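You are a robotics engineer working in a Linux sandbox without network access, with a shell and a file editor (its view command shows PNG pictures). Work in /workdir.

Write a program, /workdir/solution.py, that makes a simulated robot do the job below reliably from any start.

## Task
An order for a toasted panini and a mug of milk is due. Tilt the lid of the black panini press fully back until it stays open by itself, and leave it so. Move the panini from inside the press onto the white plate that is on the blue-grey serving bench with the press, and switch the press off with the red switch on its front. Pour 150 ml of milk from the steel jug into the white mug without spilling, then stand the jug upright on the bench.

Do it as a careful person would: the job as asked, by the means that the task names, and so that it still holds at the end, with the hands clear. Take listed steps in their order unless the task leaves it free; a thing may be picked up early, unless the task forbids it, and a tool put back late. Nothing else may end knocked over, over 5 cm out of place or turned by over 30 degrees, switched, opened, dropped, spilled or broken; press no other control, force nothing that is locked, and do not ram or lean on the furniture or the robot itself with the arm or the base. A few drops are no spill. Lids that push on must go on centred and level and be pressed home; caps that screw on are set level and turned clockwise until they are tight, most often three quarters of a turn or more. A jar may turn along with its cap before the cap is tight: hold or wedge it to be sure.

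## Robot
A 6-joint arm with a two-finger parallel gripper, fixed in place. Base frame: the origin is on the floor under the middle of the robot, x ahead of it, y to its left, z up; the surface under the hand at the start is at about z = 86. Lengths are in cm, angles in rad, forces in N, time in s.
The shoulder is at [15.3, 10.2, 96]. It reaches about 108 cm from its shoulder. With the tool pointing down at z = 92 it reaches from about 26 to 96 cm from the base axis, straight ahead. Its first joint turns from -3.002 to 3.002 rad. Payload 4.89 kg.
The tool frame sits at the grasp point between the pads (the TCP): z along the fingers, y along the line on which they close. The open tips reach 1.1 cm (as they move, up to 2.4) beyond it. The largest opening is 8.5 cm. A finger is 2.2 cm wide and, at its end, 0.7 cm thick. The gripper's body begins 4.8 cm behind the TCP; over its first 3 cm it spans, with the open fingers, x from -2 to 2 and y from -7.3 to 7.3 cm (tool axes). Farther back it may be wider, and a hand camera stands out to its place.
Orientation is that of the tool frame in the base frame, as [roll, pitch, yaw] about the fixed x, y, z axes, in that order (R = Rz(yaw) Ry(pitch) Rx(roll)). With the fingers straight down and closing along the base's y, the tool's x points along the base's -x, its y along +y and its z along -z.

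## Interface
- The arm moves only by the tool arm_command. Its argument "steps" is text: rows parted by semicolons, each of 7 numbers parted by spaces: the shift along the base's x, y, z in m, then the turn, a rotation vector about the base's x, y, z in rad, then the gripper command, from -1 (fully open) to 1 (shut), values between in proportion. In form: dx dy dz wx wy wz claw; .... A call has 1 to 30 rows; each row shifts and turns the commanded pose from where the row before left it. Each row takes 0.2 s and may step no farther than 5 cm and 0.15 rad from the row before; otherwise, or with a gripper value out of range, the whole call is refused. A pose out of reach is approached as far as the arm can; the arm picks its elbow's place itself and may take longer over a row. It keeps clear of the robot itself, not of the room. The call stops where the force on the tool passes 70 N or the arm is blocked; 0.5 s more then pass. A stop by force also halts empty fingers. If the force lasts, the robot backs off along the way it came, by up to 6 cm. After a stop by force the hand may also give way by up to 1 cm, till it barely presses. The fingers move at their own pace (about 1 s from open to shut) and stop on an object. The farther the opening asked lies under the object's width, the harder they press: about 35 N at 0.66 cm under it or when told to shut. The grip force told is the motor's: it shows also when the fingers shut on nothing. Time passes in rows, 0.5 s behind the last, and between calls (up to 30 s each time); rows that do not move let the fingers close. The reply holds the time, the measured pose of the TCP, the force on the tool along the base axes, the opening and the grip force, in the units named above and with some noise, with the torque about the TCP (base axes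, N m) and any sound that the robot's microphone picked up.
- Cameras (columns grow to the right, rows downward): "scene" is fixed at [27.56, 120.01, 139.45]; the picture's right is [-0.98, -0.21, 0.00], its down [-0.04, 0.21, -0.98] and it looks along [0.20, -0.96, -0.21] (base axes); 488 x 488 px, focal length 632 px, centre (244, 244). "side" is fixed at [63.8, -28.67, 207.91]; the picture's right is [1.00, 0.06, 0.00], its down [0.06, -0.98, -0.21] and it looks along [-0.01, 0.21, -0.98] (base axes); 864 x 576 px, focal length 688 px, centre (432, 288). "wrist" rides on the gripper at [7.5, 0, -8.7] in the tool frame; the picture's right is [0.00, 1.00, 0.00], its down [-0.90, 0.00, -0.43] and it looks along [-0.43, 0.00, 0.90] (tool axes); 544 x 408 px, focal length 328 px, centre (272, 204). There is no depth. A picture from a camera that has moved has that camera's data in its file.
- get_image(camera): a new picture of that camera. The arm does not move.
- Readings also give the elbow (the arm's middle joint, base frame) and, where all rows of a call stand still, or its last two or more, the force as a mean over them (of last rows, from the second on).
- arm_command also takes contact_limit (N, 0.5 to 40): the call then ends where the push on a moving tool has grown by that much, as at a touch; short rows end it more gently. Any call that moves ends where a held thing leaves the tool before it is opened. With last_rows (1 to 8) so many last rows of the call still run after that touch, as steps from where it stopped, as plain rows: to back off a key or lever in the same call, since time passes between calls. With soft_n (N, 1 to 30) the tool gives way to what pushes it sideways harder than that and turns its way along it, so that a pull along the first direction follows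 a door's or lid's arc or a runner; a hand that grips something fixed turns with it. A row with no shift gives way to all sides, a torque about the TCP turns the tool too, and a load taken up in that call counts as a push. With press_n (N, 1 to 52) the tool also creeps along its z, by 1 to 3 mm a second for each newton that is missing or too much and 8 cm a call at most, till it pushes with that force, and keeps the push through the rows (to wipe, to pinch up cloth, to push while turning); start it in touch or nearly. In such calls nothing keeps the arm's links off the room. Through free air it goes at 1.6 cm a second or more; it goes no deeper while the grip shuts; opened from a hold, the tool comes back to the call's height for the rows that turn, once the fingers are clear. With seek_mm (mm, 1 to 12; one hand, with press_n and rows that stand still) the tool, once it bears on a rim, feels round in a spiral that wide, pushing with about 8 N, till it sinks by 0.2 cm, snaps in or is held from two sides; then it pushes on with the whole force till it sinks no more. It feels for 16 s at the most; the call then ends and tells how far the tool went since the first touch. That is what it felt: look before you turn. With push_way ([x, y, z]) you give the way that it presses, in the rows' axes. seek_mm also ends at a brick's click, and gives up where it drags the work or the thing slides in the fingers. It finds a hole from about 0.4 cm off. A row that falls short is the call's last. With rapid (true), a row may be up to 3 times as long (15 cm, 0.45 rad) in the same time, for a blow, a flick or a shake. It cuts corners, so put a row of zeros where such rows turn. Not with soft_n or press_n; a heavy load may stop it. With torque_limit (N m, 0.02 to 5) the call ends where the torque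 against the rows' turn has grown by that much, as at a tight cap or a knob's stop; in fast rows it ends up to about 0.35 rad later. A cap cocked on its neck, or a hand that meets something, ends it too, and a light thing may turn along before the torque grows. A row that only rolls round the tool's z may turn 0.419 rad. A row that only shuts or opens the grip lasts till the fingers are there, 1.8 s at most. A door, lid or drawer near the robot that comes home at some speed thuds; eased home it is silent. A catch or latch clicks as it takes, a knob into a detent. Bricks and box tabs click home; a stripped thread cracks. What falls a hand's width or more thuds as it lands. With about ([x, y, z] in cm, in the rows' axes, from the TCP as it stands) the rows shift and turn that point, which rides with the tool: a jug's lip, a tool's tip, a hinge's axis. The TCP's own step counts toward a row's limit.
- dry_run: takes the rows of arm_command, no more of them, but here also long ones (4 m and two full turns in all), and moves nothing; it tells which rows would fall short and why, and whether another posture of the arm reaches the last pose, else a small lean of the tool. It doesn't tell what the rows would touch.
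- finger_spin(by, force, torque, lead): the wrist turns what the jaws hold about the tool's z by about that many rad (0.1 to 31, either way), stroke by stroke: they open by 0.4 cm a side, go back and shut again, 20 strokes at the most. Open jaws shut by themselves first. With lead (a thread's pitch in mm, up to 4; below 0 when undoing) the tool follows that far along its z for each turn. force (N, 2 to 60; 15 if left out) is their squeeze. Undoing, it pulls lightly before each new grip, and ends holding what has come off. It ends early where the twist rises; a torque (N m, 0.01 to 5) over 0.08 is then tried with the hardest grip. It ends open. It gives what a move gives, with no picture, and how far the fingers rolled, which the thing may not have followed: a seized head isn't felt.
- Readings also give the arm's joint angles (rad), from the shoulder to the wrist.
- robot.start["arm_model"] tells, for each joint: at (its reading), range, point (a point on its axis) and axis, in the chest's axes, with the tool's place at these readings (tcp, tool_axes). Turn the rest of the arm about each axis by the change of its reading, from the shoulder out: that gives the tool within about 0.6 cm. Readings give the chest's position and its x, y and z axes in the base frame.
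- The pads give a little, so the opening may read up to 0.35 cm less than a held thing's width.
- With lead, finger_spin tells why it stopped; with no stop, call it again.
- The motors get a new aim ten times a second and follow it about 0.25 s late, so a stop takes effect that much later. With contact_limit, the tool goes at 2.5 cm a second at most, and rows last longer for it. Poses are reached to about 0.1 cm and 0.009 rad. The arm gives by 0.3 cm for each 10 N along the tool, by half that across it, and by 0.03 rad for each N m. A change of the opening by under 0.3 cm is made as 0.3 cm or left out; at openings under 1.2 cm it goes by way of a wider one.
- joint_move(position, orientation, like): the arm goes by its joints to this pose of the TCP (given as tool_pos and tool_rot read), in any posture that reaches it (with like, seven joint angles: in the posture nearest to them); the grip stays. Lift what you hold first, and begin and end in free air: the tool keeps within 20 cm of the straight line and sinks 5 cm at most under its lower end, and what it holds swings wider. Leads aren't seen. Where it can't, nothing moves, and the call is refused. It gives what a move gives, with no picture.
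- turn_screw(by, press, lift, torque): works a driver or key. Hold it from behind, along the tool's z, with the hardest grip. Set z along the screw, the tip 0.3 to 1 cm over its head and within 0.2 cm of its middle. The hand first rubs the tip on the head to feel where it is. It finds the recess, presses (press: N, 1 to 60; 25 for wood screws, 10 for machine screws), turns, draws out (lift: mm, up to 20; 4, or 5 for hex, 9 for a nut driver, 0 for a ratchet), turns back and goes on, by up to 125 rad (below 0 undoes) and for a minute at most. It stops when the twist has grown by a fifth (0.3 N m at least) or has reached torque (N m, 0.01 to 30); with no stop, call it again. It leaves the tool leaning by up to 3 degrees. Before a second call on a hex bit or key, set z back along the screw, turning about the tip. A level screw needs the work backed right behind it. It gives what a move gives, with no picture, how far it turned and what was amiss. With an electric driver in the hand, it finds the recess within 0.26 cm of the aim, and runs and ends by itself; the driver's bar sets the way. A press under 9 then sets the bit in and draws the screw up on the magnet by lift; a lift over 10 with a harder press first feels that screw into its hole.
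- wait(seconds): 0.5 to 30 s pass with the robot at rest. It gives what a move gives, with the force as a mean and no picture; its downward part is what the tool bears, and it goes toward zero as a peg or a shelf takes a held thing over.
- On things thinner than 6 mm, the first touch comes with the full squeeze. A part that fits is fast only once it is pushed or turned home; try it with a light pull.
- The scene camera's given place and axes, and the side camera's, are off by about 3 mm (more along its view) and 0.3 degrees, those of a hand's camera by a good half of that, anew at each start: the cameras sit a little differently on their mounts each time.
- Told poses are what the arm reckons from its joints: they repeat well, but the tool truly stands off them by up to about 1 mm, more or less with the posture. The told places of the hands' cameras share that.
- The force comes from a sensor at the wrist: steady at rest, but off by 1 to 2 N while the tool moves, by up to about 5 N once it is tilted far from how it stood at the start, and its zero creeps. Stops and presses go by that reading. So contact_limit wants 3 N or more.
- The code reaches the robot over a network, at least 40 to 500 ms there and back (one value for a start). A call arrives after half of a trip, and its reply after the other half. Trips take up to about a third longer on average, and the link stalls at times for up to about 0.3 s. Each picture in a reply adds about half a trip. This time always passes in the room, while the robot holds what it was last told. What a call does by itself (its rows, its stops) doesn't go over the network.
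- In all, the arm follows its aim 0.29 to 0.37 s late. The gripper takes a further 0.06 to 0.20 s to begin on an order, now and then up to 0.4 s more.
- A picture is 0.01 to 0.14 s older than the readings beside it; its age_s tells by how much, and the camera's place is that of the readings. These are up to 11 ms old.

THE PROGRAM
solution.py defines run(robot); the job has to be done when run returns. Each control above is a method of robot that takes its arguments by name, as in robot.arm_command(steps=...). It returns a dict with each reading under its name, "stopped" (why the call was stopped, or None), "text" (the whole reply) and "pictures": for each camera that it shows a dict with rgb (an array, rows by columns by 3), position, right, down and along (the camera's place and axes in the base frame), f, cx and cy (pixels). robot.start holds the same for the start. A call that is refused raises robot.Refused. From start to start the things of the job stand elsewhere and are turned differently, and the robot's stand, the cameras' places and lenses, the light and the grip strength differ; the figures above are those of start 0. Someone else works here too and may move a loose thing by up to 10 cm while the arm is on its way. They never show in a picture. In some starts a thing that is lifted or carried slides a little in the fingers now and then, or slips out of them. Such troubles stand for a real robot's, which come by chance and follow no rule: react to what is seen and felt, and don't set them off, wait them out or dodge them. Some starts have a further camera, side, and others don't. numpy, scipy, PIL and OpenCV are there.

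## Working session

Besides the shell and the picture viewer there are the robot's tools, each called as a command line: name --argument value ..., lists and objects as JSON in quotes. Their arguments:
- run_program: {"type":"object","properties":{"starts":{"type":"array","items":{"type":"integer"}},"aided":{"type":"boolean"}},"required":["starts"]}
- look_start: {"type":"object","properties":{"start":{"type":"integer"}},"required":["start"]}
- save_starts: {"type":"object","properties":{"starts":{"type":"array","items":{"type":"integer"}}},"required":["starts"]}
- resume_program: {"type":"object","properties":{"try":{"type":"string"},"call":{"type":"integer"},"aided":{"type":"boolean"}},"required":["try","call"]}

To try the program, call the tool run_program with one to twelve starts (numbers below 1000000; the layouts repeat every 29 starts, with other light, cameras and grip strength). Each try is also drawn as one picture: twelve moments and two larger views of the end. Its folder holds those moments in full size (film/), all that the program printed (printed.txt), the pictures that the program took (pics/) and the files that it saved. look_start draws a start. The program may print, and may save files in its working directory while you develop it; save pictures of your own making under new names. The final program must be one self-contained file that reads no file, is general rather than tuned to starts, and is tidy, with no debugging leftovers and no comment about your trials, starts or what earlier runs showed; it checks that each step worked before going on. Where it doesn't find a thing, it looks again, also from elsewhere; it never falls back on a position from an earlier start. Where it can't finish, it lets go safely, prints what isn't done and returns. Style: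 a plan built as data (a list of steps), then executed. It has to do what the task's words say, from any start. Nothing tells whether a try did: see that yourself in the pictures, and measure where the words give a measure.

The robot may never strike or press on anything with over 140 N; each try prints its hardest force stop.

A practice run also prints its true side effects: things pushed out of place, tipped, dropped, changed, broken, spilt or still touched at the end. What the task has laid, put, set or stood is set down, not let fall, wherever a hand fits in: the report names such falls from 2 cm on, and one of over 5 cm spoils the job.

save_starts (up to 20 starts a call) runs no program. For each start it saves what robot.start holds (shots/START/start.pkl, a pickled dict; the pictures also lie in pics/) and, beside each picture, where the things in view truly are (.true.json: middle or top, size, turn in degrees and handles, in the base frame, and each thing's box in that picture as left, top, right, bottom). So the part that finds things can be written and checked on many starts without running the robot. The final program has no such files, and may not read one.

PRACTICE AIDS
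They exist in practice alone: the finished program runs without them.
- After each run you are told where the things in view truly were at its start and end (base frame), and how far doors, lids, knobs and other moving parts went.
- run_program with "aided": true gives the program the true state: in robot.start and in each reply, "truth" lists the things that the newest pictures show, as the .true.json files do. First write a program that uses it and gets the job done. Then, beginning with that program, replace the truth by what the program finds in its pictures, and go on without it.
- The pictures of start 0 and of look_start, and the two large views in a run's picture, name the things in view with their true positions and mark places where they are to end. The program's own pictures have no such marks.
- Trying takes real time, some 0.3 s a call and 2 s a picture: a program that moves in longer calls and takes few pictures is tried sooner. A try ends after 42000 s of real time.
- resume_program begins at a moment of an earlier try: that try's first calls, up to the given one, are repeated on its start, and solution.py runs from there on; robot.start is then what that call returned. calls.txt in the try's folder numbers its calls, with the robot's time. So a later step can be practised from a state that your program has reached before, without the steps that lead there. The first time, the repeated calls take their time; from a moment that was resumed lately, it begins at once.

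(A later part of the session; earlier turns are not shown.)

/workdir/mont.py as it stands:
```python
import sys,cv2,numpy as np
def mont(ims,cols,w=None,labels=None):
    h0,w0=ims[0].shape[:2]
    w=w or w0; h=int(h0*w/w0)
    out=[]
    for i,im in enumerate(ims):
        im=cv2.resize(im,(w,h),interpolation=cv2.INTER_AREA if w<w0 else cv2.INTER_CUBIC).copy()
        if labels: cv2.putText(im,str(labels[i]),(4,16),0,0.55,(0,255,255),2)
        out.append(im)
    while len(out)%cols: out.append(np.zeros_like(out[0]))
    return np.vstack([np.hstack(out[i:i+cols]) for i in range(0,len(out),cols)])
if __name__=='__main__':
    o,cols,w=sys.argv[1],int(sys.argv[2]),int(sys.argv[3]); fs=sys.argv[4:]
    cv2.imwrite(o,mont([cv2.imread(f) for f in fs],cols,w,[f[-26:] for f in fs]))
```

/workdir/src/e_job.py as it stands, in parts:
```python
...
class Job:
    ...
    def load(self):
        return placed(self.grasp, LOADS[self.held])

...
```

View /workdir/view/ends_058.png

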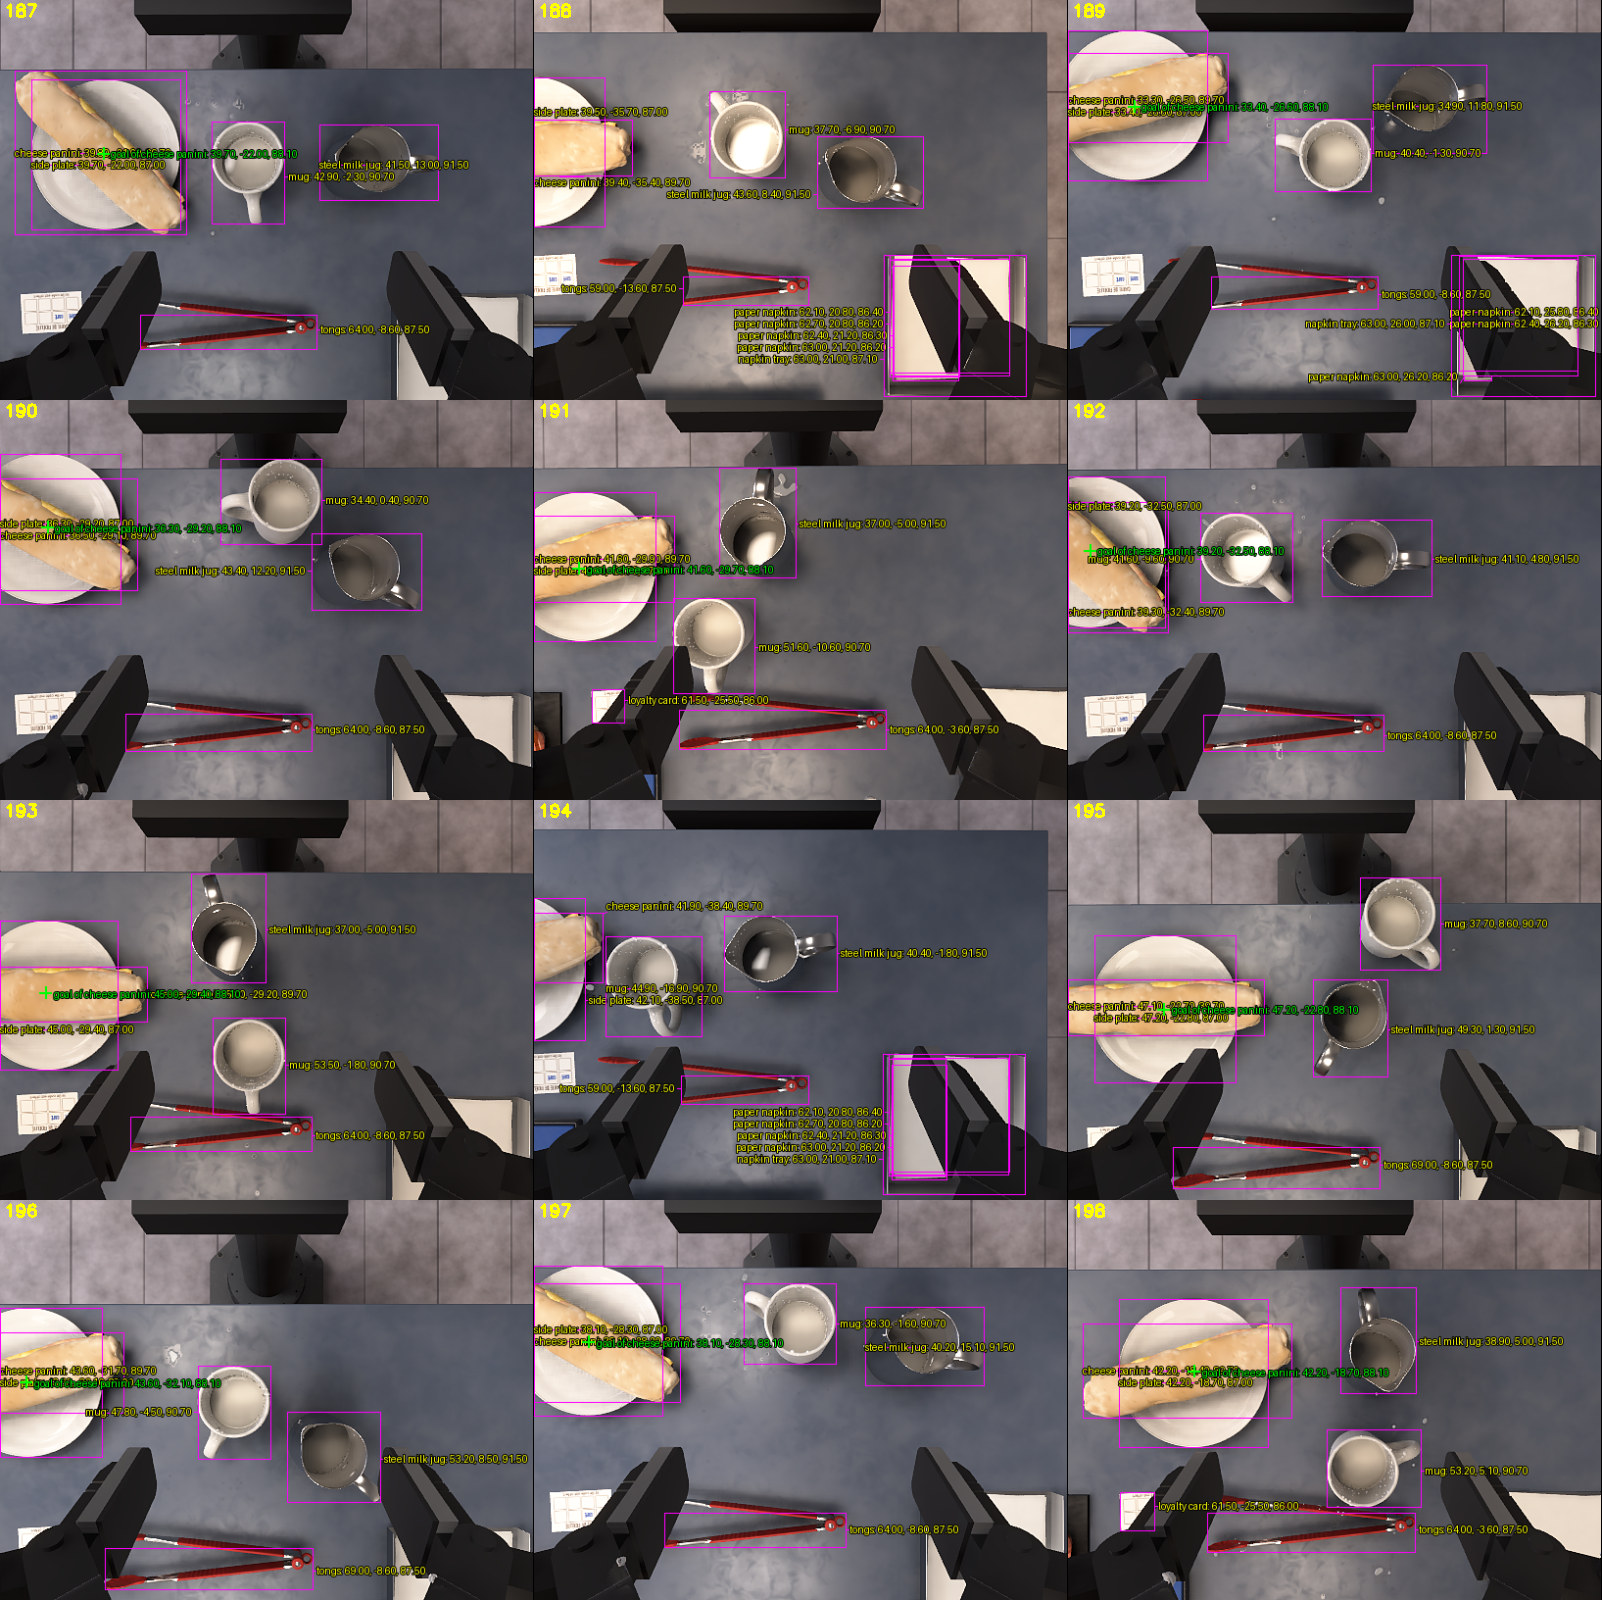

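```bash
cd /workdir && python3 - <<'E'
import glob,cv2,json,numpy as np
from mont import mont
def top(f,box,s=14):
    j=json.load(open(f.replace('.png','.json'))); im=cv2.imread(f)
    xs=np.arange(box[0],box[1],1/s); ys=np.arange(box[2],box[3],1/s)
    X,Y=np.meshgrid(xs,ys,indexing='ij'); P=np.stack([X,Y,np.full_like(X,86.)],-1)-j['position']
    z=P@j['along']; u=j['f']*(P@j['right'])/z+j['cx']; v=j['f']*(P@j['down'])/z+j['cy']
    return cv2.remap(im,u.astype('f4'),v.astype('f4'),cv2.INTER_CUBIC)
ims=[];lab=[]
for s,c in ((187,(38,-5)),(188,(38,-10)),(191,(36,-2)),(196,(43,-10))):
    fs=sorted(glob.glob(f'runs/058_start{s}/pics/*_wrist.png'))
    box=(c[0]-12,c[0]+12,c[1]-14,c[1]+14)
    for f in (fs[2],fs[5],fs[-3],fs[-1]):
        ims.append(top(f,box)); lab.append(f'{s} {f[-13:-10]}')
cv2.imwrite('view/specks.png',mont(ims,4,380,lab))
E
```

```text
(no output)
```

View /workdir/view/specks.png

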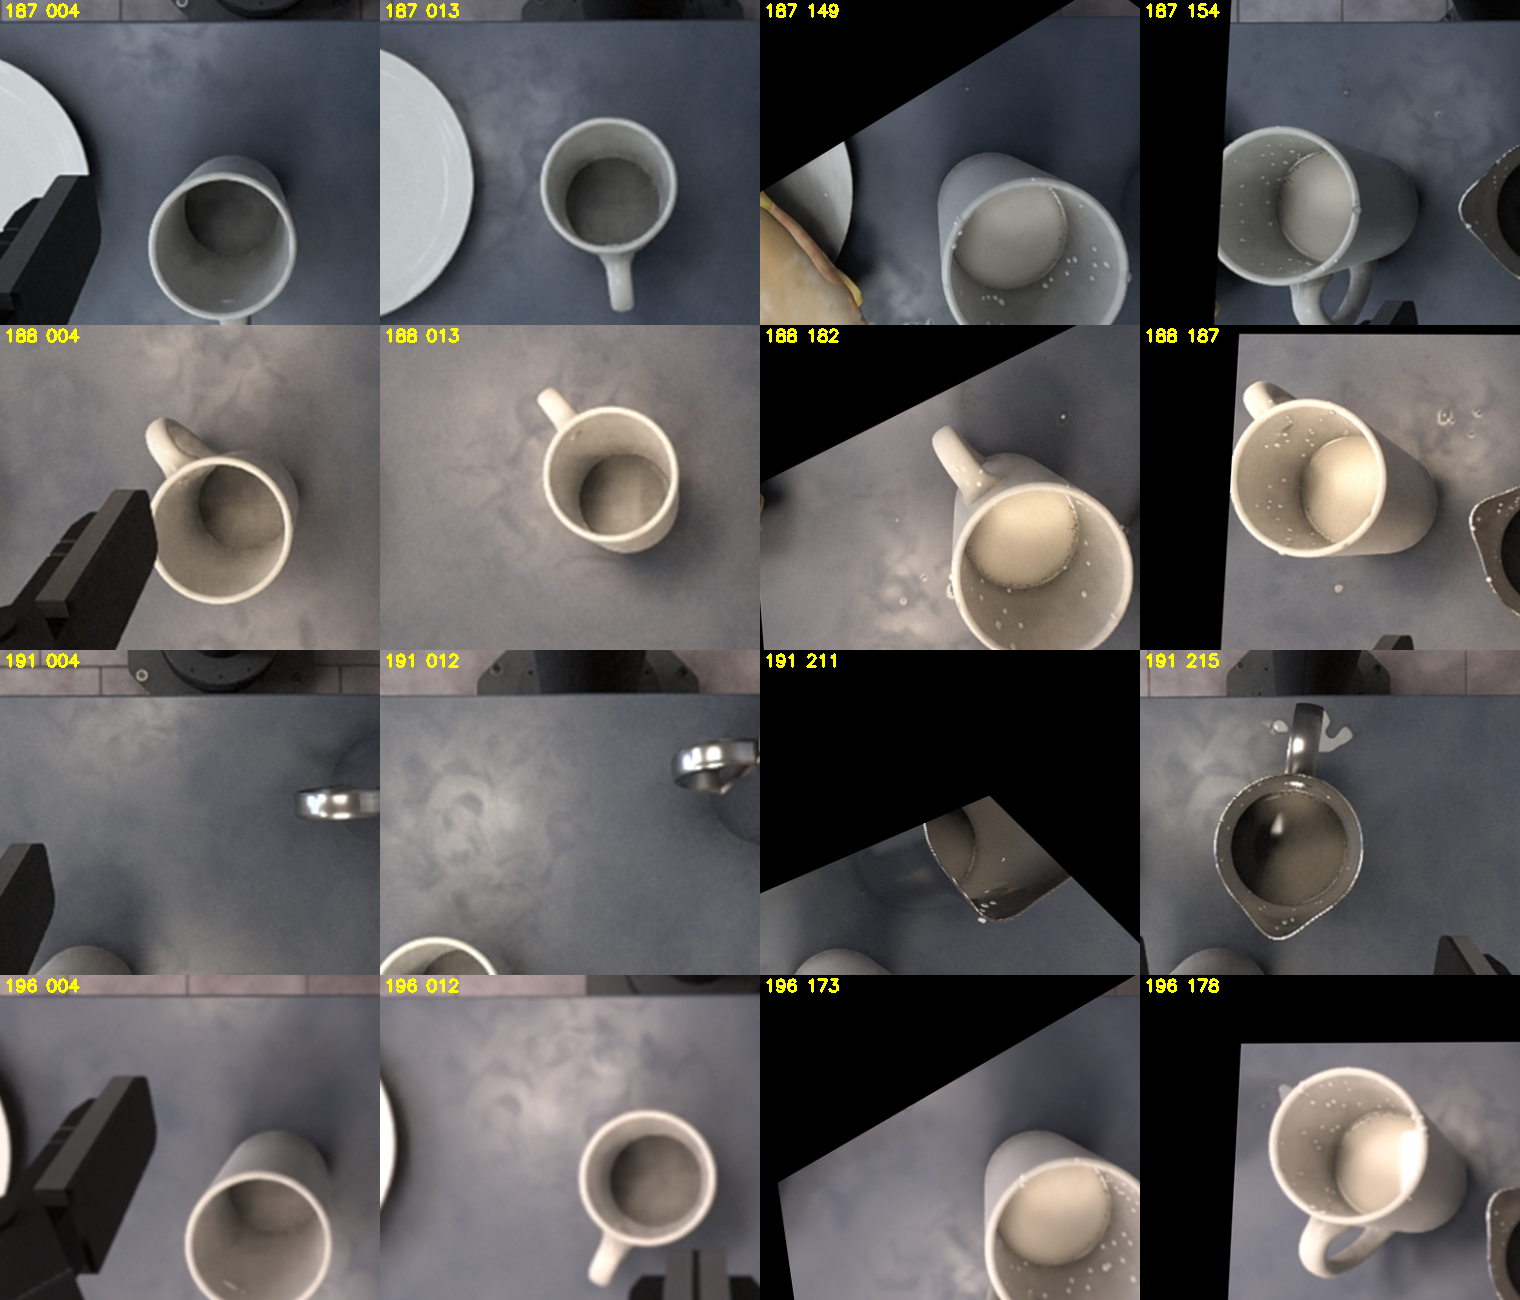

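```bash
cd /workdir && python3 - <<'E'
import glob,cv2,json,numpy as np
from mont import mont
ims=[];lab=[]
for n in (127,145,149,154,156,158,166,169,173,187,193,204):
    f=f'runs/058_start191/pics/{n:03d}_wrist.png'; ims.append(cv2.imread(f)); lab.append(n)
cv2.imwrite('view/a191.png',mont(ims,4,400,lab))
E
sed -n '150,182p' runs/058_start191/calls.txt | tr '\n' ';'
```

```text
150 245.2 s wait;151 245.2 s get_image;152 247.1 s arm_command;153 250.6 s arm_command;154 250.7 s get_image;155 255.9 s arm_command;156 255.9 s get_image;157 263.1 s arm_command;158 266.7 s wait;159 266.7 s get_image;160 272.0 s arm_command;161 272.1 s get_image;162 276.7 s arm_command;163 276.8 s get_image;164 279.6 s arm_command;165 279.7 s get_image;166 283.0 s arm_command;167 284.3 s arm_command;168 285.6 s arm_command;169 286.9 s arm_command;170 292.9 s arm_command;171 292.9 s get_image;172 297.9 s arm_command;173 298.0 s get_image;174 301.1 s arm_command;175 301.2 s get_image;176 304.3 s arm_command;177 304.4 s get_image;178 307.5 s arm_command;179 307.6 s get_image;180 311.6 s arm_command;181 311.7 s get_image;182 314.2 s arm_command;
```

View /workdir/view/a191.png

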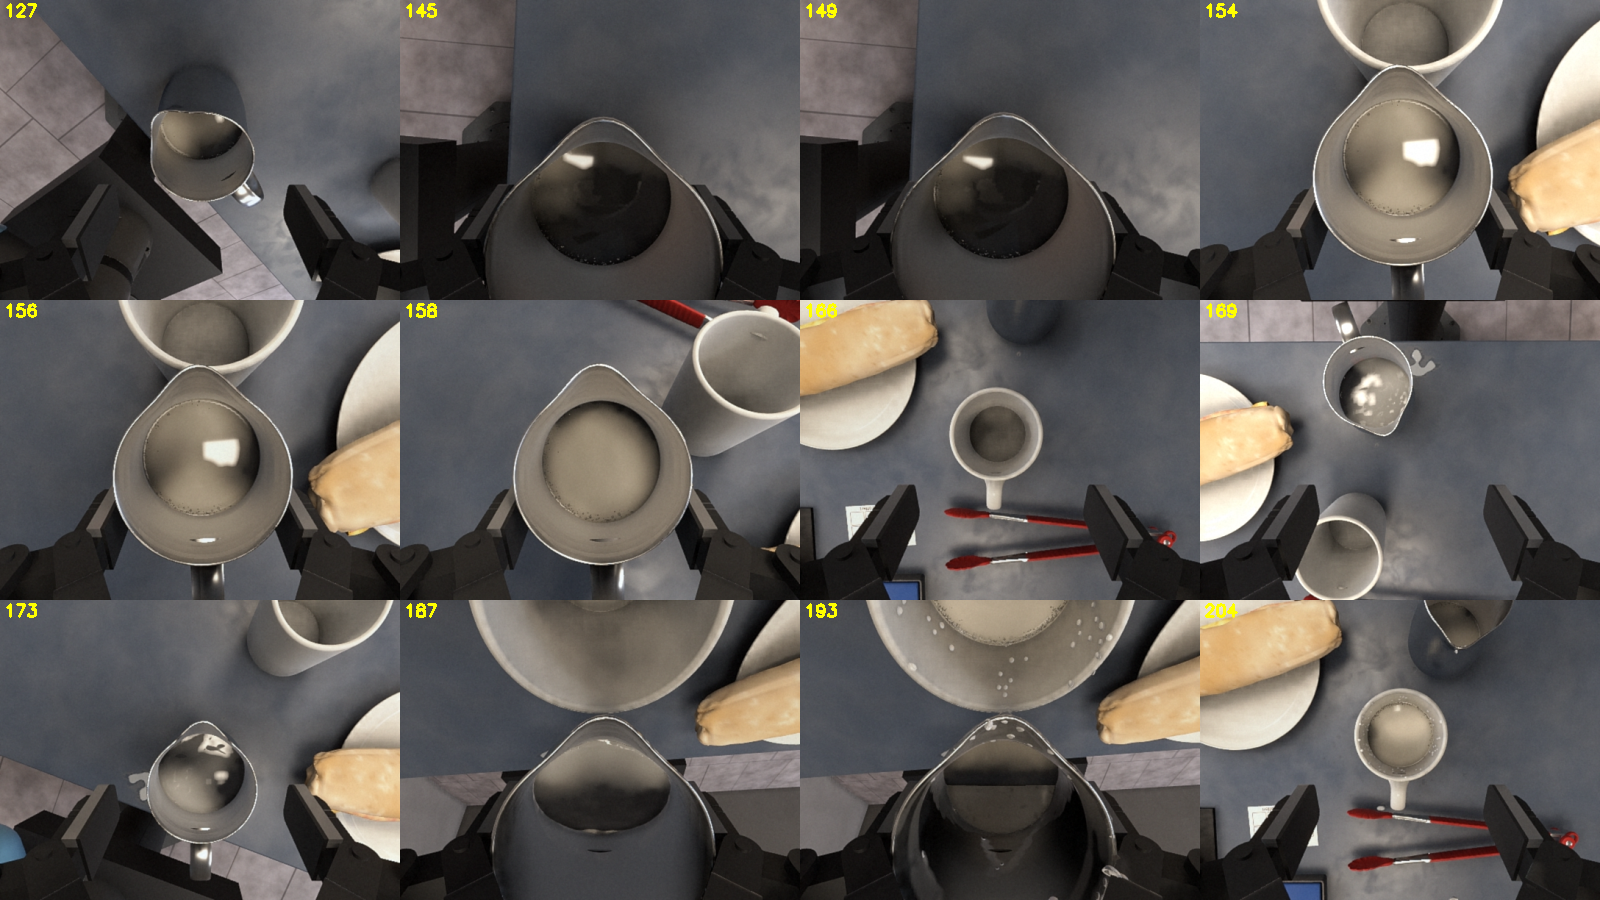

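run_program --starts '[199,200,201,202,203,204,205,206,207,208,209,210]' --aided false

```text
start 199: the program ran to its end; ended at 300 s after 152 calls; force stops 0; side effects: none; picture: runs/059_start199/film.png
truly, at the start (base frame, cm): panini press lid middle [90.4, -12.0, 97.9], turned to 11.5 degrees (shut 0.0, open 100.0); cheese panini middle [88.0, -12.0, 93.6], turned 0.0 degrees; side plate middle [44.0, -37.8, 87.0], turned -157.0 degrees; steel milk jug middle [43.3, 23.5, 91.5], turned 160.0 degrees; mug middle [34.5, -15.1, 90.7], turned 110.0 degrees; serving bench top [70.0, -63.3, 86.0], turned -90.0 degrees
truly, at the end (base frame, cm): panini press lid middle [107.8, -12.0, 106.1], turned to 100.0 degrees (shut 0.0, open 100.0); cheese panini middle [44.0, -37.6, 89.7], turned -14.0 degrees; side plate middle [44.0, -37.8, 87.0], turned -157.0 degrees; steel milk jug middle [48.1, -11.6, 91.5], turned 29.0 degrees; mug middle [34.5, -15.1, 90.7], turned 110.0 degrees; serving bench top [70.0, -63.3, 86.0], turned -90.0 degrees; tongs middle [64.0, -13.6, 87.5], turned -90.0 degrees; paper napkin middle [67.1, 20.8, 86.4], its own corners [[59.5, 29.2, 86.4], [58.7, 13.2, 86.4], [74.7, 12.4, 86.4], [75.5, 28.4, 86.4]], 100% lying open; paper napkin middle [67.7, 20.8, 86.2], its own corners [[60.0, 29.1, 86.2], [59.4, 13.1, 86.2], [75.4, 12.5, 86.2], [76.0, 28.5, 86.2]], 100% lying open; paper napkin middle [67.4, 21.2, 86.3], its own corners [[59.3, 29.0, 86.3], [59.5, 13.0, 86.3], [75.5, 13.3, 86.3], [75.3, 29.3, 86.3]], 100% lying open; paper napkin middle [68.0, 21.2, 86.2], its own corners [[59.7, 28.9, 86.2], [60.3, 12.9, 86.2], [76.3, 13.5, 86.2], [75.7, 29.5, 86.2]], 100% lying open; napkin tray middle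 [68.0, 21.0, 87.1], turned -90.0 degrees
truly, parts that move: panini press lid turns from 0 (shut) to 100 (open) degrees: 11.5 at the start, 11.5 to 100 on the way, 100 at the end; spray bottle trigger turns from 0 (shut) to 20 (open) degrees: -0 at the start, -0 to -0 on the way, -0 at the end; panini press switch turns from -7 (shut) to 7 (open) degrees: 7 at the start, -7 to 7 on the way, -7 at the end
done: align the camera
done: find the things on the bench
done: tilt the lid fully back
done: move the panini onto the plate
done: switch the press off
pour the milk into the mug: the jug has slid in the fingers
done: pour the milk into the mug
done: stand the jug on the bench
done: take the hand clear
The mug holds about 151 ml.

start 200: the program ran to its end; ended at 347 s after 181 calls; force stops 0; side effects: none; picture: runs/059_start200/film.png
truly, at the start (base frame, cm): panini press lid middle [85.4, -7.0, 97.9], turned to 11.5 degrees (shut 0.0, open 100.0); cheese panini middle [83.0, -7.0, 93.6], turned 0.0 degrees; side plate middle [40.7, -33.1, 87.0], turned 106.0 degrees; panini press switch middle [72.9, -18.0, 88.7], turned to 7.0 degrees (shut -7.0, open 7.0); steel milk jug middle [47.0, 28.9, 91.5], turned -83.0 degrees; mug middle [39.8, -13.5, 90.7], turned 162.0 degrees; serving bench top [65.0, -58.3, 86.0], turned -90.0 degrees
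truly, at the end (base frame, cm): panini press lid middle [102.8, -7.0, 106.1], turned to 100.0 degrees (shut 0.0, open 100.0); cheese panini middle [40.7, -33.0, 89.7], turned -31.0 degrees; side plate middle [40.7, -33.1, 87.0], turned 106.0 degrees; panini press switch middle [73.0, -18.1, 88.8], turned to -7.0 degrees (shut -7.0, open 7.0); steel milk jug middle [42.8, 1.5, 91.5], turned 82.0 degrees; mug middle [39.8, -13.5, 90.7], turned 162.0 degrees; serving bench top [65.0, -58.3, 86.0], turned -90.0 degrees; tongs middle [59.0, -8.6, 87.5], turned -90.0 degrees; paper napkin middle [62.1, 25.8, 86.4], its own corners [[54.5, 34.2, 86.4], [53.7, 18.2, 86.4], [69.7, 17.4, 86.4], [70.5, 33.4, 86.4]], 100% lying open; paper napkin middle [62.7, 25.8, 86.2], its own corners [[55.0, 34.1, 86.2], [54.4, 18.1, 86.2], [70.4, 17.5, 86.2], [71.0, 33.5, 86.2]], 100% lying open; paper napkin middle [62.4, 26.2, 86.3], its own corners [[54.3, 34.0, 86.3], [54.5, 18.1, 86.3], [70.5, 18.3, 86.3], [70.3, 34.3, 86.3]], 100% lying open; paper napkin middle [63.0, 26.2, 86.2], its own corners [[54.7, 33.9, 86.2], [55.3, 17.9, 86.2], [71.3, 18.5, 86.2], [70.7, 34.5, 86.2]], 100% lying open; napkin tray middle [63.0, 26.0, 87.1], turned -90.0 degrees
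truly, parts that move: panini press lid turns from 0 (shut) to 100 (open) degrees: 11.5 at the start, 11.5 to 100 on the way, 100 at the end; panini press switch turns from -7 (shut) to 7 (open) degrees: 7 at the start, -7 to 7 on the way, -7 at the end; spray bottle trigger turns from 0 (shut) to 20 (open) degrees: -0 at the start, -0 to -0 on the way, -0 at the end
done: align the camera
done: find the things on the bench
done: tilt the lid fully back
move the panini onto the plate: a move was stopped: stopped in row 8: the held thing left the tool; the commanded pose is now the measured one
move the panini onto the plate: a move was stopped: stopped in row 6: the held thing left the tool; the commanded pose is now the measured one
done: move the panini onto the plate
done: switch the press off
pour the milk into the mug: the jug has slid in the fingers
done: pour the milk into the mug
done: stand the jug on the bench
done: take the hand clear
The mug holds about 150 ml.

start 201: the program ran to its end; ended at 260 s after 132 calls; force stops 0; side effects: none; picture: runs/059_start201/film.png
truly, at the start (base frame, cm): panini press lid middle [90.4, -12.0, 97.9], turned to 11.5 degrees (shut 0.0, open 100.0); cheese panini middle [88.0, -12.0, 93.6], turned 0.0 degrees; side plate middle [37.7, -39.0, 87.0], turned -105.0 degrees; panini press switch middle [77.9, -23.0, 88.7], turned to 7.0 degrees (shut -7.0, open 7.0); steel milk jug middle [31.8, 22.1, 91.5], turned 72.0 degrees; mug middle [52.0, -2.8, 90.7], turned -115.0 degrees; serving bench top [70.0, -63.3, 86.0], turned -90.0 degrees
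truly, at the end (base frame, cm): panini press lid middle [107.8, -12.0, 106.1], turned to 100.0 degrees (shut 0.0, open 100.0); cheese panini middle [38.0, -39.1, 89.7], turned 1.0 degrees; side plate middle [37.7, -39.0, 87.0], turned -105.0 degrees; panini press switch middle [77.9, -23.1, 88.8], turned to -7.0 degrees (shut -7.0, open 7.0); steel milk jug middle [43.9, 8.8, 91.5], turned 121.0 degrees; mug middle [52.0, -2.8, 90.7], turned -115.0 degrees; serving bench top [70.0, -63.3, 86.0], turned -90.0 degrees; tongs middle [64.0, -13.6, 87.5], turned -90.0 degrees; paper napkin middle [67.1, 20.8, 86.4], its own corners [[59.5, 29.2, 86.4], [58.7, 13.2, 86.4], [74.7, 12.4, 86.4], [75.5, 28.4, 86.4]], 100% lying open; paper napkin middle [67.7, 20.8, 86.2], its own corners [[60.0, 29.1, 86.2], [59.4, 13.1, 86.2], [75.4, 12.5, 86.2], [76.0, 28.5, 86.2]], 100% lying open; paper napkin middle [67.4, 21.2, 86.3], its own corners [[59.3, 29.0, 86.3], [59.5, 13.0, 86.3], [75.5, 13.3, 86.3], [75.3, 29.3, 86.3]], 100% lying open; paper napkin middle [68.0, 21.2, 86.2], its own corners [[59.7, 28.9, 86.2], [60.3, 12.9, 86.2], [76.3, 13.5, 86.2], [75.7, 29.5, 86.2]], 100% lying open; napkin tray middle [68.0, 21.0, 87.1], turned -90.0 degrees
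truly, parts that move: panini press lid turns from 0 (shut) to 100 (open) degrees: 11.5 at the start, 11.5 to 100 on the way, 100 at the end; panini press switch turns from -7 (shut) to 7 (open) degrees: 7 at the start, -7 to 7 on the way, -7 at the end; spray bottle trigger turns from 0 (shut) to 20 (open) degrees: -0 at the start, -0 to -0 on the way, -0 at the end
done: align the camera
done: find the things on the bench
done: tilt the lid fully back
move the panini onto the plate: the panini has moved
done: move the panini onto the plate
done: switch the press off
done: pour the milk into the mug
done: stand the jug on the bench
done: take the hand clear
The mug holds about 153 ml.

start 202: the program ran to its end; ended at 287 s after 130 calls; force stops 0; side effects: none; picture: runs/059_start202/film.png
truly, at the start (base frame, cm): panini press lid middle [90.4, -7.0, 97.9], turned to 11.5 degrees (shut 0.0, open 100.0); cheese panini middle [88.0, -7.0, 93.6], turned 0.0 degrees; side plate middle [37.5, -30.8, 87.0], turned -6.0 degrees; panini press switch middle [77.9, -18.0, 88.7], turned to 7.0 degrees (shut -7.0, open 7.0); steel milk jug middle [48.0, 21.8, 91.5], turned -39.0 degrees; mug middle [42.8, 5.5, 90.7], turned -135.0 degrees; serving bench top [70.0, -58.3, 86.0], turned -90.0 degrees
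truly, at the end (base frame, cm): panini press lid middle [107.9, -7.0, 106.1], turned to 100.0 degrees (shut 0.0, open 100.0); cheese panini middle [37.6, -30.6, 89.7], turned 0.0 degrees; side plate middle [37.5, -30.8, 87.0], turned -6.0 degrees; panini press switch middle [78.0, -18.1, 88.8], turned to -7.0 degrees (shut -7.0, open 7.0); steel milk jug middle [46.2, 22.3, 91.5], turned 81.0 degrees; mug middle [42.8, 5.5, 90.7], turned -134.0 degrees; serving bench top [70.0, -58.3, 86.0], turned -90.0 degrees; tongs middle [64.0, -8.6, 87.5], turned -90.0 degrees
truly, parts that move: panini press lid turns from 0 (shut) to 100 (open) degrees: 11.5 at the start, 11.5 to 100 on the way, 100 at the end; panini press switch turns from -7 (shut) to 7 (open) degrees: 7 at the start, -7 to 7 on the way, -7 at the end; spray bottle trigger turns from 0 (shut) to 20 (open) degrees: -0 at the start, -0 to -0 on the way, -0 at the end
done: align the camera
done: find the things on the bench
done: tilt the lid fully back
done: move the panini onto the plate
done: switch the press off
done: pour the milk into the mug
done: stand the jug on the bench
done: take the hand clear
The mug holds about 149 ml.

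start 203: the program ran to its end; ended at 305 s after 169 calls; force stops 0; side effects: none; picture: runs/059_start203/film.png
truly, at the start (base frame, cm): panini press lid middle [90.4, -2.0, 97.9], turned to 11.5 degrees (shut 0.0, open 100.0); cheese panini middle [88.0, -2.0, 93.6], turned 0.0 degrees; side plate middle [41.2, -28.4, 87.0], turned 139.0 degrees; panini press switch middle [77.9, -13.0, 88.7], turned to 7.0 degrees (shut -7.0, open 7.0); steel milk jug middle [41.7, 26.3, 91.5], turned -33.0 degrees; mug middle [33.7, -6.2, 90.7], turned 98.0 degrees; serving bench top [70.0, -53.3, 86.0], turned -90.0 degrees
truly, at the end (base frame, cm): panini press lid middle [107.8, -2.0, 106.1], turned to 100.0 degrees (shut 0.0, open 100.0); cheese panini middle [41.3, -28.2, 89.7], turned -29.0 degrees; side plate middle [41.2, -28.4, 87.0], turned 139.0 degrees; panini press switch middle [77.9, -13.0, 88.8], turned to -7.0 degrees (shut -7.0, open 7.0); steel milk jug middle [46.8, -3.8, 91.5], turned 25.0 degrees; mug middle [33.6, -6.3, 90.7], turned 97.0 degrees; serving bench top [70.0, -53.3, 86.0], turned -90.0 degrees; tongs middle [64.0, -3.6, 87.5], turned -90.0 degrees; loyalty card middle [61.5, -25.5, 86.0], turned -87.0 degrees
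truly, parts that move: panini press lid turns from 0 (shut) to 100 (open) degrees: 11.5 at the start, 11.5 to 100 on the way, 100 at the end; panini press switch turns from -7 (shut) to 7 (open) degrees: 7 at the start, -7 to 7 on the way, -7 at the end
done: align the camera
done: find the things on the bench
done: tilt the lid fully back
done: move the panini onto the plate
done: switch the press off
done: pour the milk into the mug
done: stand the jug on the bench
done: take the hand clear
The mug holds about 153 ml.

start 204: the program ran to its end; ended at 278 s after 150 calls; force stops 0; side effects: none; picture: runs/059_start204/film.png
truly, at the start (base frame, cm): panini press lid middle [90.4, -7.0, 97.9], turned to 11.5 degrees (shut 0.0, open 100.0); cheese panini middle [88.0, -7.0, 93.6], turned 0.0 degrees; side plate middle [38.5, -29.1, 87.0], turned -95.0 degrees; panini press switch middle [77.9, -18.0, 88.7], turned to 7.0 degrees (shut -7.0, open 7.0); steel milk jug middle [38.9, 15.4, 91.5], turned -145.0 degrees; mug middle [50.5, -0.5, 90.7], turned 57.0 degrees; serving bench top [70.0, -58.3, 86.0], turned -90.0 degrees
truly, at the end (base frame, cm): panini press lid middle [107.8, -7.0, 106.1], turned to 100.0 degrees (shut 0.0, open 100.0); cheese panini middle [38.5, -28.7, 89.7], turned 0.0 degrees; side plate middle [38.5, -29.1, 87.0], turned -95.0 degrees; steel milk jug middle [36.3, -5.7, 91.5], turned -162.0 degrees; mug middle [50.5, -0.5, 90.7], turned 57.0 degrees; serving bench top [70.0, -58.3, 86.0], turned -90.0 degrees; tongs middle [64.0, -8.6, 87.5], turned -90.0 degrees
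truly, parts that move: panini press lid turns from 0 (shut) to 100 (open) degrees: 11.5 at the start, 11.5 to 100 on the way, 100 at the end; panini press switch turns from -7 (shut) to 7 (open) degrees: 7 at the start, -7 to 7 on the way, -7 at the end; spray bottle trigger turns from 0 (shut) to 20 (open) degrees: -0 at the start, -0 to -0 on the way, -0 at the end
done: align the camera
done: find the things on the bench
done: tilt the lid fully back
done: move the panini onto the plate
done: switch the press off
pour the milk into the mug: the jug has slid in the fingers
done: pour the milk into the mug
done: stand the jug on the bench
done: take the hand clear
The mug holds about 152 ml.

start 205: the program ran to its end; ended at 241 s after 130 calls; force stops 0; side effects: none; picture: runs/059_start205/film.png
truly, at the start (base frame, cm): panini press lid middle [90.4, -7.0, 97.9], turned to 11.5 degrees (shut 0.0, open 100.0); cheese panini middle [88.0, -7.0, 93.6], turned 0.0 degrees; side plate middle [43.5, -29.8, 87.0], turned 134.0 degrees; panini press switch middle [77.9, -18.0, 88.7], turned to 7.0 degrees (shut -7.0, open 7.0); steel milk jug middle [35.2, 15.6, 91.5], turned -26.0 degrees; mug middle [44.2, 0.0, 90.7], turned 92.0 degrees; serving bench top [70.0, -58.3, 86.0], turned -90.0 degrees
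truly, at the end (base frame, cm): panini press lid middle [107.9, -7.0, 106.1], turned to 100.0 degrees (shut 0.0, open 100.0); cheese panini middle [43.5, -29.4, 89.7], turned 0.0 degrees; side plate middle [43.5, -29.8, 87.0], turned 134.0 degrees; panini press switch middle [78.0, -18.1, 88.8], turned to -7.0 degrees (shut -7.0, open 7.0); steel milk jug middle [34.7, -11.0, 91.5], turned -130.0 degrees; mug middle [44.2, 0.0, 90.7], turned 92.0 degrees; serving bench top [70.0, -58.3, 86.0], turned -90.0 degrees; tongs middle [64.0, -8.6, 87.5], turned -90.0 degrees
truly, parts that move: panini press lid turns from 0 (shut) to 100 (open) degrees: 11.5 at the start, 11.5 to 100 on the way, 100 at the end; panini press switch turns from -7 (shut) to 7 (open) degrees: 7 at the start, -7 to 7 on the way, -7 at the end; spray bottle trigger turns from 0 (shut) to 20 (open) degrees: -0 at the start, -0 to -0 on the way, -0 at the end
done: align the camera
done: find the things on the bench
done: tilt the lid fully back
done: move the panini onto the plate
done: switch the press off
done: pour the milk into the mug
done: stand the jug on the bench
done: take the hand clear
The mug holds about 151 ml.

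start 206: the program ran to its end; ended at 249 s after 137 calls; force stops 0; side effects: none; picture: runs/059_start206/film.png
truly, at the start (base frame, cm): panini press lid middle [90.4, -12.0, 97.9], turned to 11.5 degrees (shut 0.0, open 100.0); cheese panini middle [88.0, -12.0, 93.6], turned 0.0 degrees; side plate middle [46.4, -30.6, 87.0], turned 1.0 degrees; panini press switch middle [77.9, -23.0, 88.7], turned to 7.0 degrees (shut -7.0, open 7.0); steel milk jug middle [52.0, 28.7, 91.5], turned -95.0 degrees; mug middle [44.9, -10.0, 90.7], turned -23.0 degrees; serving bench top [70.0, -63.3, 86.0], turned -90.0 degrees
truly, at the end (base frame, cm): panini press lid middle [107.8, -12.0, 106.1], turned to 100.0 degrees (shut 0.0, open 100.0); cheese panini middle [37.5, -27.5, 89.7], turned 46.0 degrees; side plate middle [37.8, -27.6, 87.0], turned 1.0 degrees; panini press switch middle [77.9, -23.0, 88.8], turned to -7.0 degrees (shut -7.0, open 7.0); steel milk jug middle [49.0, 4.4, 91.5], turned 57.0 degrees; mug middle [44.9, -10.0, 90.7], turned -23.0 degrees; serving bench top [70.0, -63.3, 86.0], turned -90.0 degrees; tongs middle [64.0, -13.6, 87.5], turned -90.0 degrees; paper napkin middle [67.1, 20.8, 86.4], its own corners [[59.5, 29.2, 86.4], [58.7, 13.2, 86.4], [74.7, 12.4, 86.4], [75.5, 28.4, 86.4]], 100% lying open; paper napkin middle [67.7, 20.8, 86.2], its own corners [[60.0, 29.1, 86.2], [59.4, 13.1, 86.2], [75.4, 12.5, 86.2], [76.0, 28.5, 86.2]], 100% lying open; paper napkin middle [67.4, 21.2, 86.3], its own corners [[59.3, 29.1, 86.3], [59.5, 13.1, 86.3], [75.5, 13.3, 86.3], [75.3, 29.3, 86.3]], 100% lying open; paper napkin middle [68.0, 21.2, 86.2], its own corners [[59.7, 28.9, 86.2], [60.3, 12.9, 86.2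], [76.3, 13.5, 86.2], [75.7, 29.5, 86.2]], 100% lying open; napkin tray middle [68.0, 21.0, 87.1], turned -90.0 degrees
truly, parts that move: panini press lid turns from 0 (shut) to 100 (open) degrees: 11.5 at the start, 11.5 to 100 on the way, 100 at the end; panini press switch turns from -7 (shut) to 7 (open) degrees: 7 at the start, -7 to 7 on the way, -7 at the end; spray bottle trigger turns from 0 (shut) to 20 (open) degrees: -0 at the start, -0 to -0 on the way, -0 at the end
done: align the camera
done: find the things on the bench
done: tilt the lid fully back
done: move the panini onto the plate
done: switch the press off
done: pour the milk into the mug
done: stand the jug on the bench
done: take the hand clear
The mug holds about 153 ml.

start 207: the program ran to its end; ended at 329 s after 151 calls; force stops 0; side effects: none; picture: runs/059_start207/film.png
truly, at the start (base frame, cm): panini press lid middle [95.4, -12.0, 97.9], turned to 11.5 degrees (shut 0.0, open 100.0); cheese panini middle [93.0, -12.0, 93.6], turned 0.0 degrees; side plate middle [40.6, -35.0, 87.0], turned 91.0 degrees; panini press switch middle [82.9, -23.0, 88.7], turned to 7.0 degrees (shut -7.0, open 7.0); steel milk jug middle [54.3, 13.8, 91.5], turned -113.0 degrees; mug middle [58.4, -32.5, 90.7], turned -80.0 degrees; serving bench top [75.0, -63.3, 86.0], turned -90.0 degrees
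truly, at the end (base frame, cm): panini press lid middle [112.9, -12.0, 106.1], turned to 100.0 degrees (shut 0.0, open 100.0); cheese panini middle [40.4, -34.0, 89.7], turned 1.0 degrees; side plate middle [40.6, -35.0, 87.0], turned 91.0 degrees; panini press switch middle [83.0, -23.1, 88.8], turned to -7.0 degrees (shut -7.0, open 7.0); steel milk jug middle [55.1, -15.2, 91.5], turned 101.0 degrees; mug middle [58.4, -32.5, 90.7], turned -80.0 degrees; serving bench top [75.0, -63.3, 86.0], turned -90.0 degrees; tongs middle [69.0, -13.6, 87.5], turned -90.0 degrees
truly, parts that move: panini press lid turns from 0 (shut) to 100 (open) degrees: 11.5 at the start, 11.5 to 100 on the way, 100 at the end; panini press switch turns from -7 (shut) to 7 (open) degrees: 7 at the start, -7 to 7 on the way, -7 at the end; spray bottle trigger turns from 0 (shut) to 20 (open) degrees: -0 at the start, -0 to -0 on the way, -0 at the end
done: align the camera
done: find the things on the bench
done: tilt the lid fully back
done: move the panini onto the plate
done: switch the press off
pour the milk into the mug: the jug has slid in the fingers
done: pour the milk into the mug
done: stand the jug on the bench
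done: take the hand clear
The mug holds about 149 ml.

start 208: the program ran to its end; ended at 270 s after 145 calls; force stops 0; side effects: none; picture: runs/059_start208/film.png
truly, at the start (base frame, cm): panini press lid middle [90.4, -2.0, 97.9], turned to 11.5 degrees (shut 0.0, open 100.0); cheese panini middle [88.0, -2.0, 93.6], turned 0.0 degrees; side plate middle [45.4, -29.3, 87.0], turned -12.0 degrees; panini press switch middle [77.9, -13.0, 88.7], turned to 7.0 degrees (shut -7.0, open 7.0); steel milk jug middle [45.4, 33.4, 91.5], turned 27.0 degrees; mug middle [33.3, 12.7, 90.7], turned -146.0 degrees; serving bench top [70.0, -53.3, 86.0], turned -90.0 degrees
truly, at the end (base frame, cm): panini press lid middle [107.8, -2.0, 106.1], turned to 100.0 degrees (shut 0.0, open 100.0); cheese panini middle [45.6, -29.3, 89.7], turned 1.0 degrees; side plate middle [45.4, -29.3, 87.0], turned -12.0 degrees; panini press switch middle [77.9, -13.0, 88.8], turned to -7.0 degrees (shut -7.0, open 7.0); steel milk jug middle [40.5, 27.7, 91.5], turned 63.0 degrees; mug middle [33.3, 12.7, 90.7], turned -146.0 degrees; serving bench top [70.0, -53.3, 86.0], turned -90.0 degrees; tongs middle [64.0, -3.6, 87.5], turned -90.0 degrees; loyalty card middle [61.5, -25.5, 86.0], turned -87.0 degrees
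truly, parts that move: panini press lid turns from 0 (shut) to 100 (open) degrees: 11.5 at the start, 11.5 to 100 on the way, 100 at the end; panini press switch turns from -7 (shut) to 7 (open) degrees: 7 at the start, -7 to 7 on the way, -7 at the end; spray bottle trigger turns from 0 (shut) to 20 (open) degrees: -0 at the start, -0 to -0 on the way, -0 at the end
done: align the camera
done: find the things on the bench
done: tilt the lid fully back
move the panini onto the plate: the way down to the panini is not free
done: move the panini onto the plate
done: switch the press off
done: pour the milk into the mug
done: stand the jug on the bench
done: take the hand clear
The mug holds about 153 ml.

start 209: the program ran to its end; ended at 256 s after 129 calls; force stops 0; side effects: none; picture: runs/059_start209/film.png
truly, at the start (base frame, cm): panini press lid middle [90.4, -2.0, 97.9], turned to 11.5 degrees (shut 0.0, open 100.0); cheese panini middle [88.0, -2.0, 93.6], turned 0.0 degrees; side plate middle [40.6, -28.9, 87.0], turned 129.0 degrees; panini press switch middle [77.9, -13.0, 88.7], turned to 7.0 degrees (shut -7.0, open 7.0); steel milk jug middle [41.1, 22.7, 91.5], turned -93.0 degrees; mug middle [40.7, -8.4, 90.7], turned 168.0 degrees; serving bench top [70.0, -53.3, 86.0], turned -90.0 degrees
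truly, at the end (base frame, cm): panini press lid middle [107.8, -2.0, 106.1], turned to 100.0 degrees (shut 0.0, open 100.0); cheese panini middle [40.6, -28.7, 89.7], turned 46.0 degrees; side plate middle [40.6, -28.9, 87.0], turned 129.0 degrees; panini press switch middle [77.9, -13.0, 88.8], turned to -7.0 degrees (shut -7.0, open 7.0); steel milk jug middle [42.6, 6.8, 91.5], turned 88.0 degrees; mug middle [40.7, -8.4, 90.7], turned 168.0 degrees; serving bench top [70.0, -53.3, 86.0], turned -90.0 degrees; tongs middle [64.0, -3.6, 87.5], turned -90.0 degrees; loyalty card middle [61.5, -25.5, 86.0], turned -87.0 degrees
truly, parts that move: panini press lid turns from 0 (shut) to 100 (open) degrees: 11.5 at the start, 11.5 to 100 on the way, 100 at the end; panini press switch turns from -7 (shut) to 7 (open) degrees: 7 at the start, -7 to 7 on the way, -7 at the end; spray bottle trigger turns from 0 (shut) to 20 (open) degrees: -0 at the start, -0 to -0 on the way, -0 at the end
done: align the camera
done: find the things on the bench
done: tilt the lid fully back
done: move the panini onto the plate
done: switch the press off
done: pour the milk into the mug
done: stand the jug on the bench
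done: take the hand clear
The mug holds about 148 ml.

start 210: the program ran to its end; ended at 232 s after 125 calls; force stops 0; side effects: none; picture: runs/059_start210/film.png
truly, at the start (base frame, cm): panini press lid middle [90.4, -7.0, 97.9], turned to 11.5 degrees (shut 0.0, open 100.0); cheese panini middle [88.0, -7.0, 93.6], turned 0.0 degrees; side plate middle [38.6, -29.6, 87.0], turned 15.0 degrees; panini press switch middle [77.9, -18.0, 88.7], turned to 7.0 degrees (shut -7.0, open 7.0); steel milk jug middle [33.1, 18.7, 91.5], turned 113.0 degrees; mug middle [36.8, -4.3, 90.7], turned -151.0 degrees; serving bench top [70.0, -58.3, 86.0], turned -90.0 degrees
truly, at the end (base frame, cm): panini press lid middle [107.8, -7.0, 106.1], turned to 100.0 degrees (shut 0.0, open 100.0); cheese panini middle [38.7, -29.4, 89.7], turned -30.0 degrees; side plate middle [38.6, -29.6, 87.0], turned 15.0 degrees; panini press switch middle [77.9, -18.0, 88.8], turned to -7.0 degrees (shut -7.0, open 7.0); steel milk jug middle [38.4, 12.2, 91.5], turned 88.0 degrees; mug middle [36.8, -4.3, 90.7], turned -151.0 degrees; serving bench top [70.0, -58.3, 86.0], turned -90.0 degrees; tongs middle [64.0, -8.6, 87.5], turned -90.0 degrees
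truly, parts that move: panini press lid turns from 0 (shut) to 100 (open) degrees: 11.5 at the start, 11.5 to 100 on the way, 100 at the end; panini press switch turns from -7 (shut) to 7 (open) degrees: 7 at the start, -7 to 7 on the way, -7 at the end; spray bottle trigger turns from 0 (shut) to 20 (open) degrees: -0 at the start, -0 to -0 on the way, -0 at the end
done: align the camera
done: find the things on the bench
done: tilt the lid fully back
done: move the panini onto the plate
done: switch the press off
done: pour the milk into the mug
done: stand the jug on the bench
done: take the hand clear
The mug holds about 149 ml.
```

```bash
cd /workdir && cmp solution.py final_v4.py && cmp solution.py runs/059_start210/solution.py && python3 - <<'E'
import glob,cv2,numpy as np
from mont import mont
ims=[];lab=[]
for s in range(199,211):
    f=cv2.imread(f'runs/059_start{s}/film.png')
    ims.append(f[600:1000,693:1227]); lab.append(s)
cv2.imwrite('view/ends_059.png',mont(ims,3,534,lab))
ims=[];lab=[]
for s in (200,206,203):
    fs=sorted(glob.glob(f'runs/059_start{s}/film/*.png'))
    for f in (fs[2:8] if s==200 else fs[0:6] if s==206 else fs[6:12]):
        ims.append(cv2.imread(f)); lab.append(f'{s} {f.split("_")[-1][:-4]}')
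cv2.imwrite('view/mid_059.png',mont(ims,6,290,lab))
E
```

```text
(no output)
```

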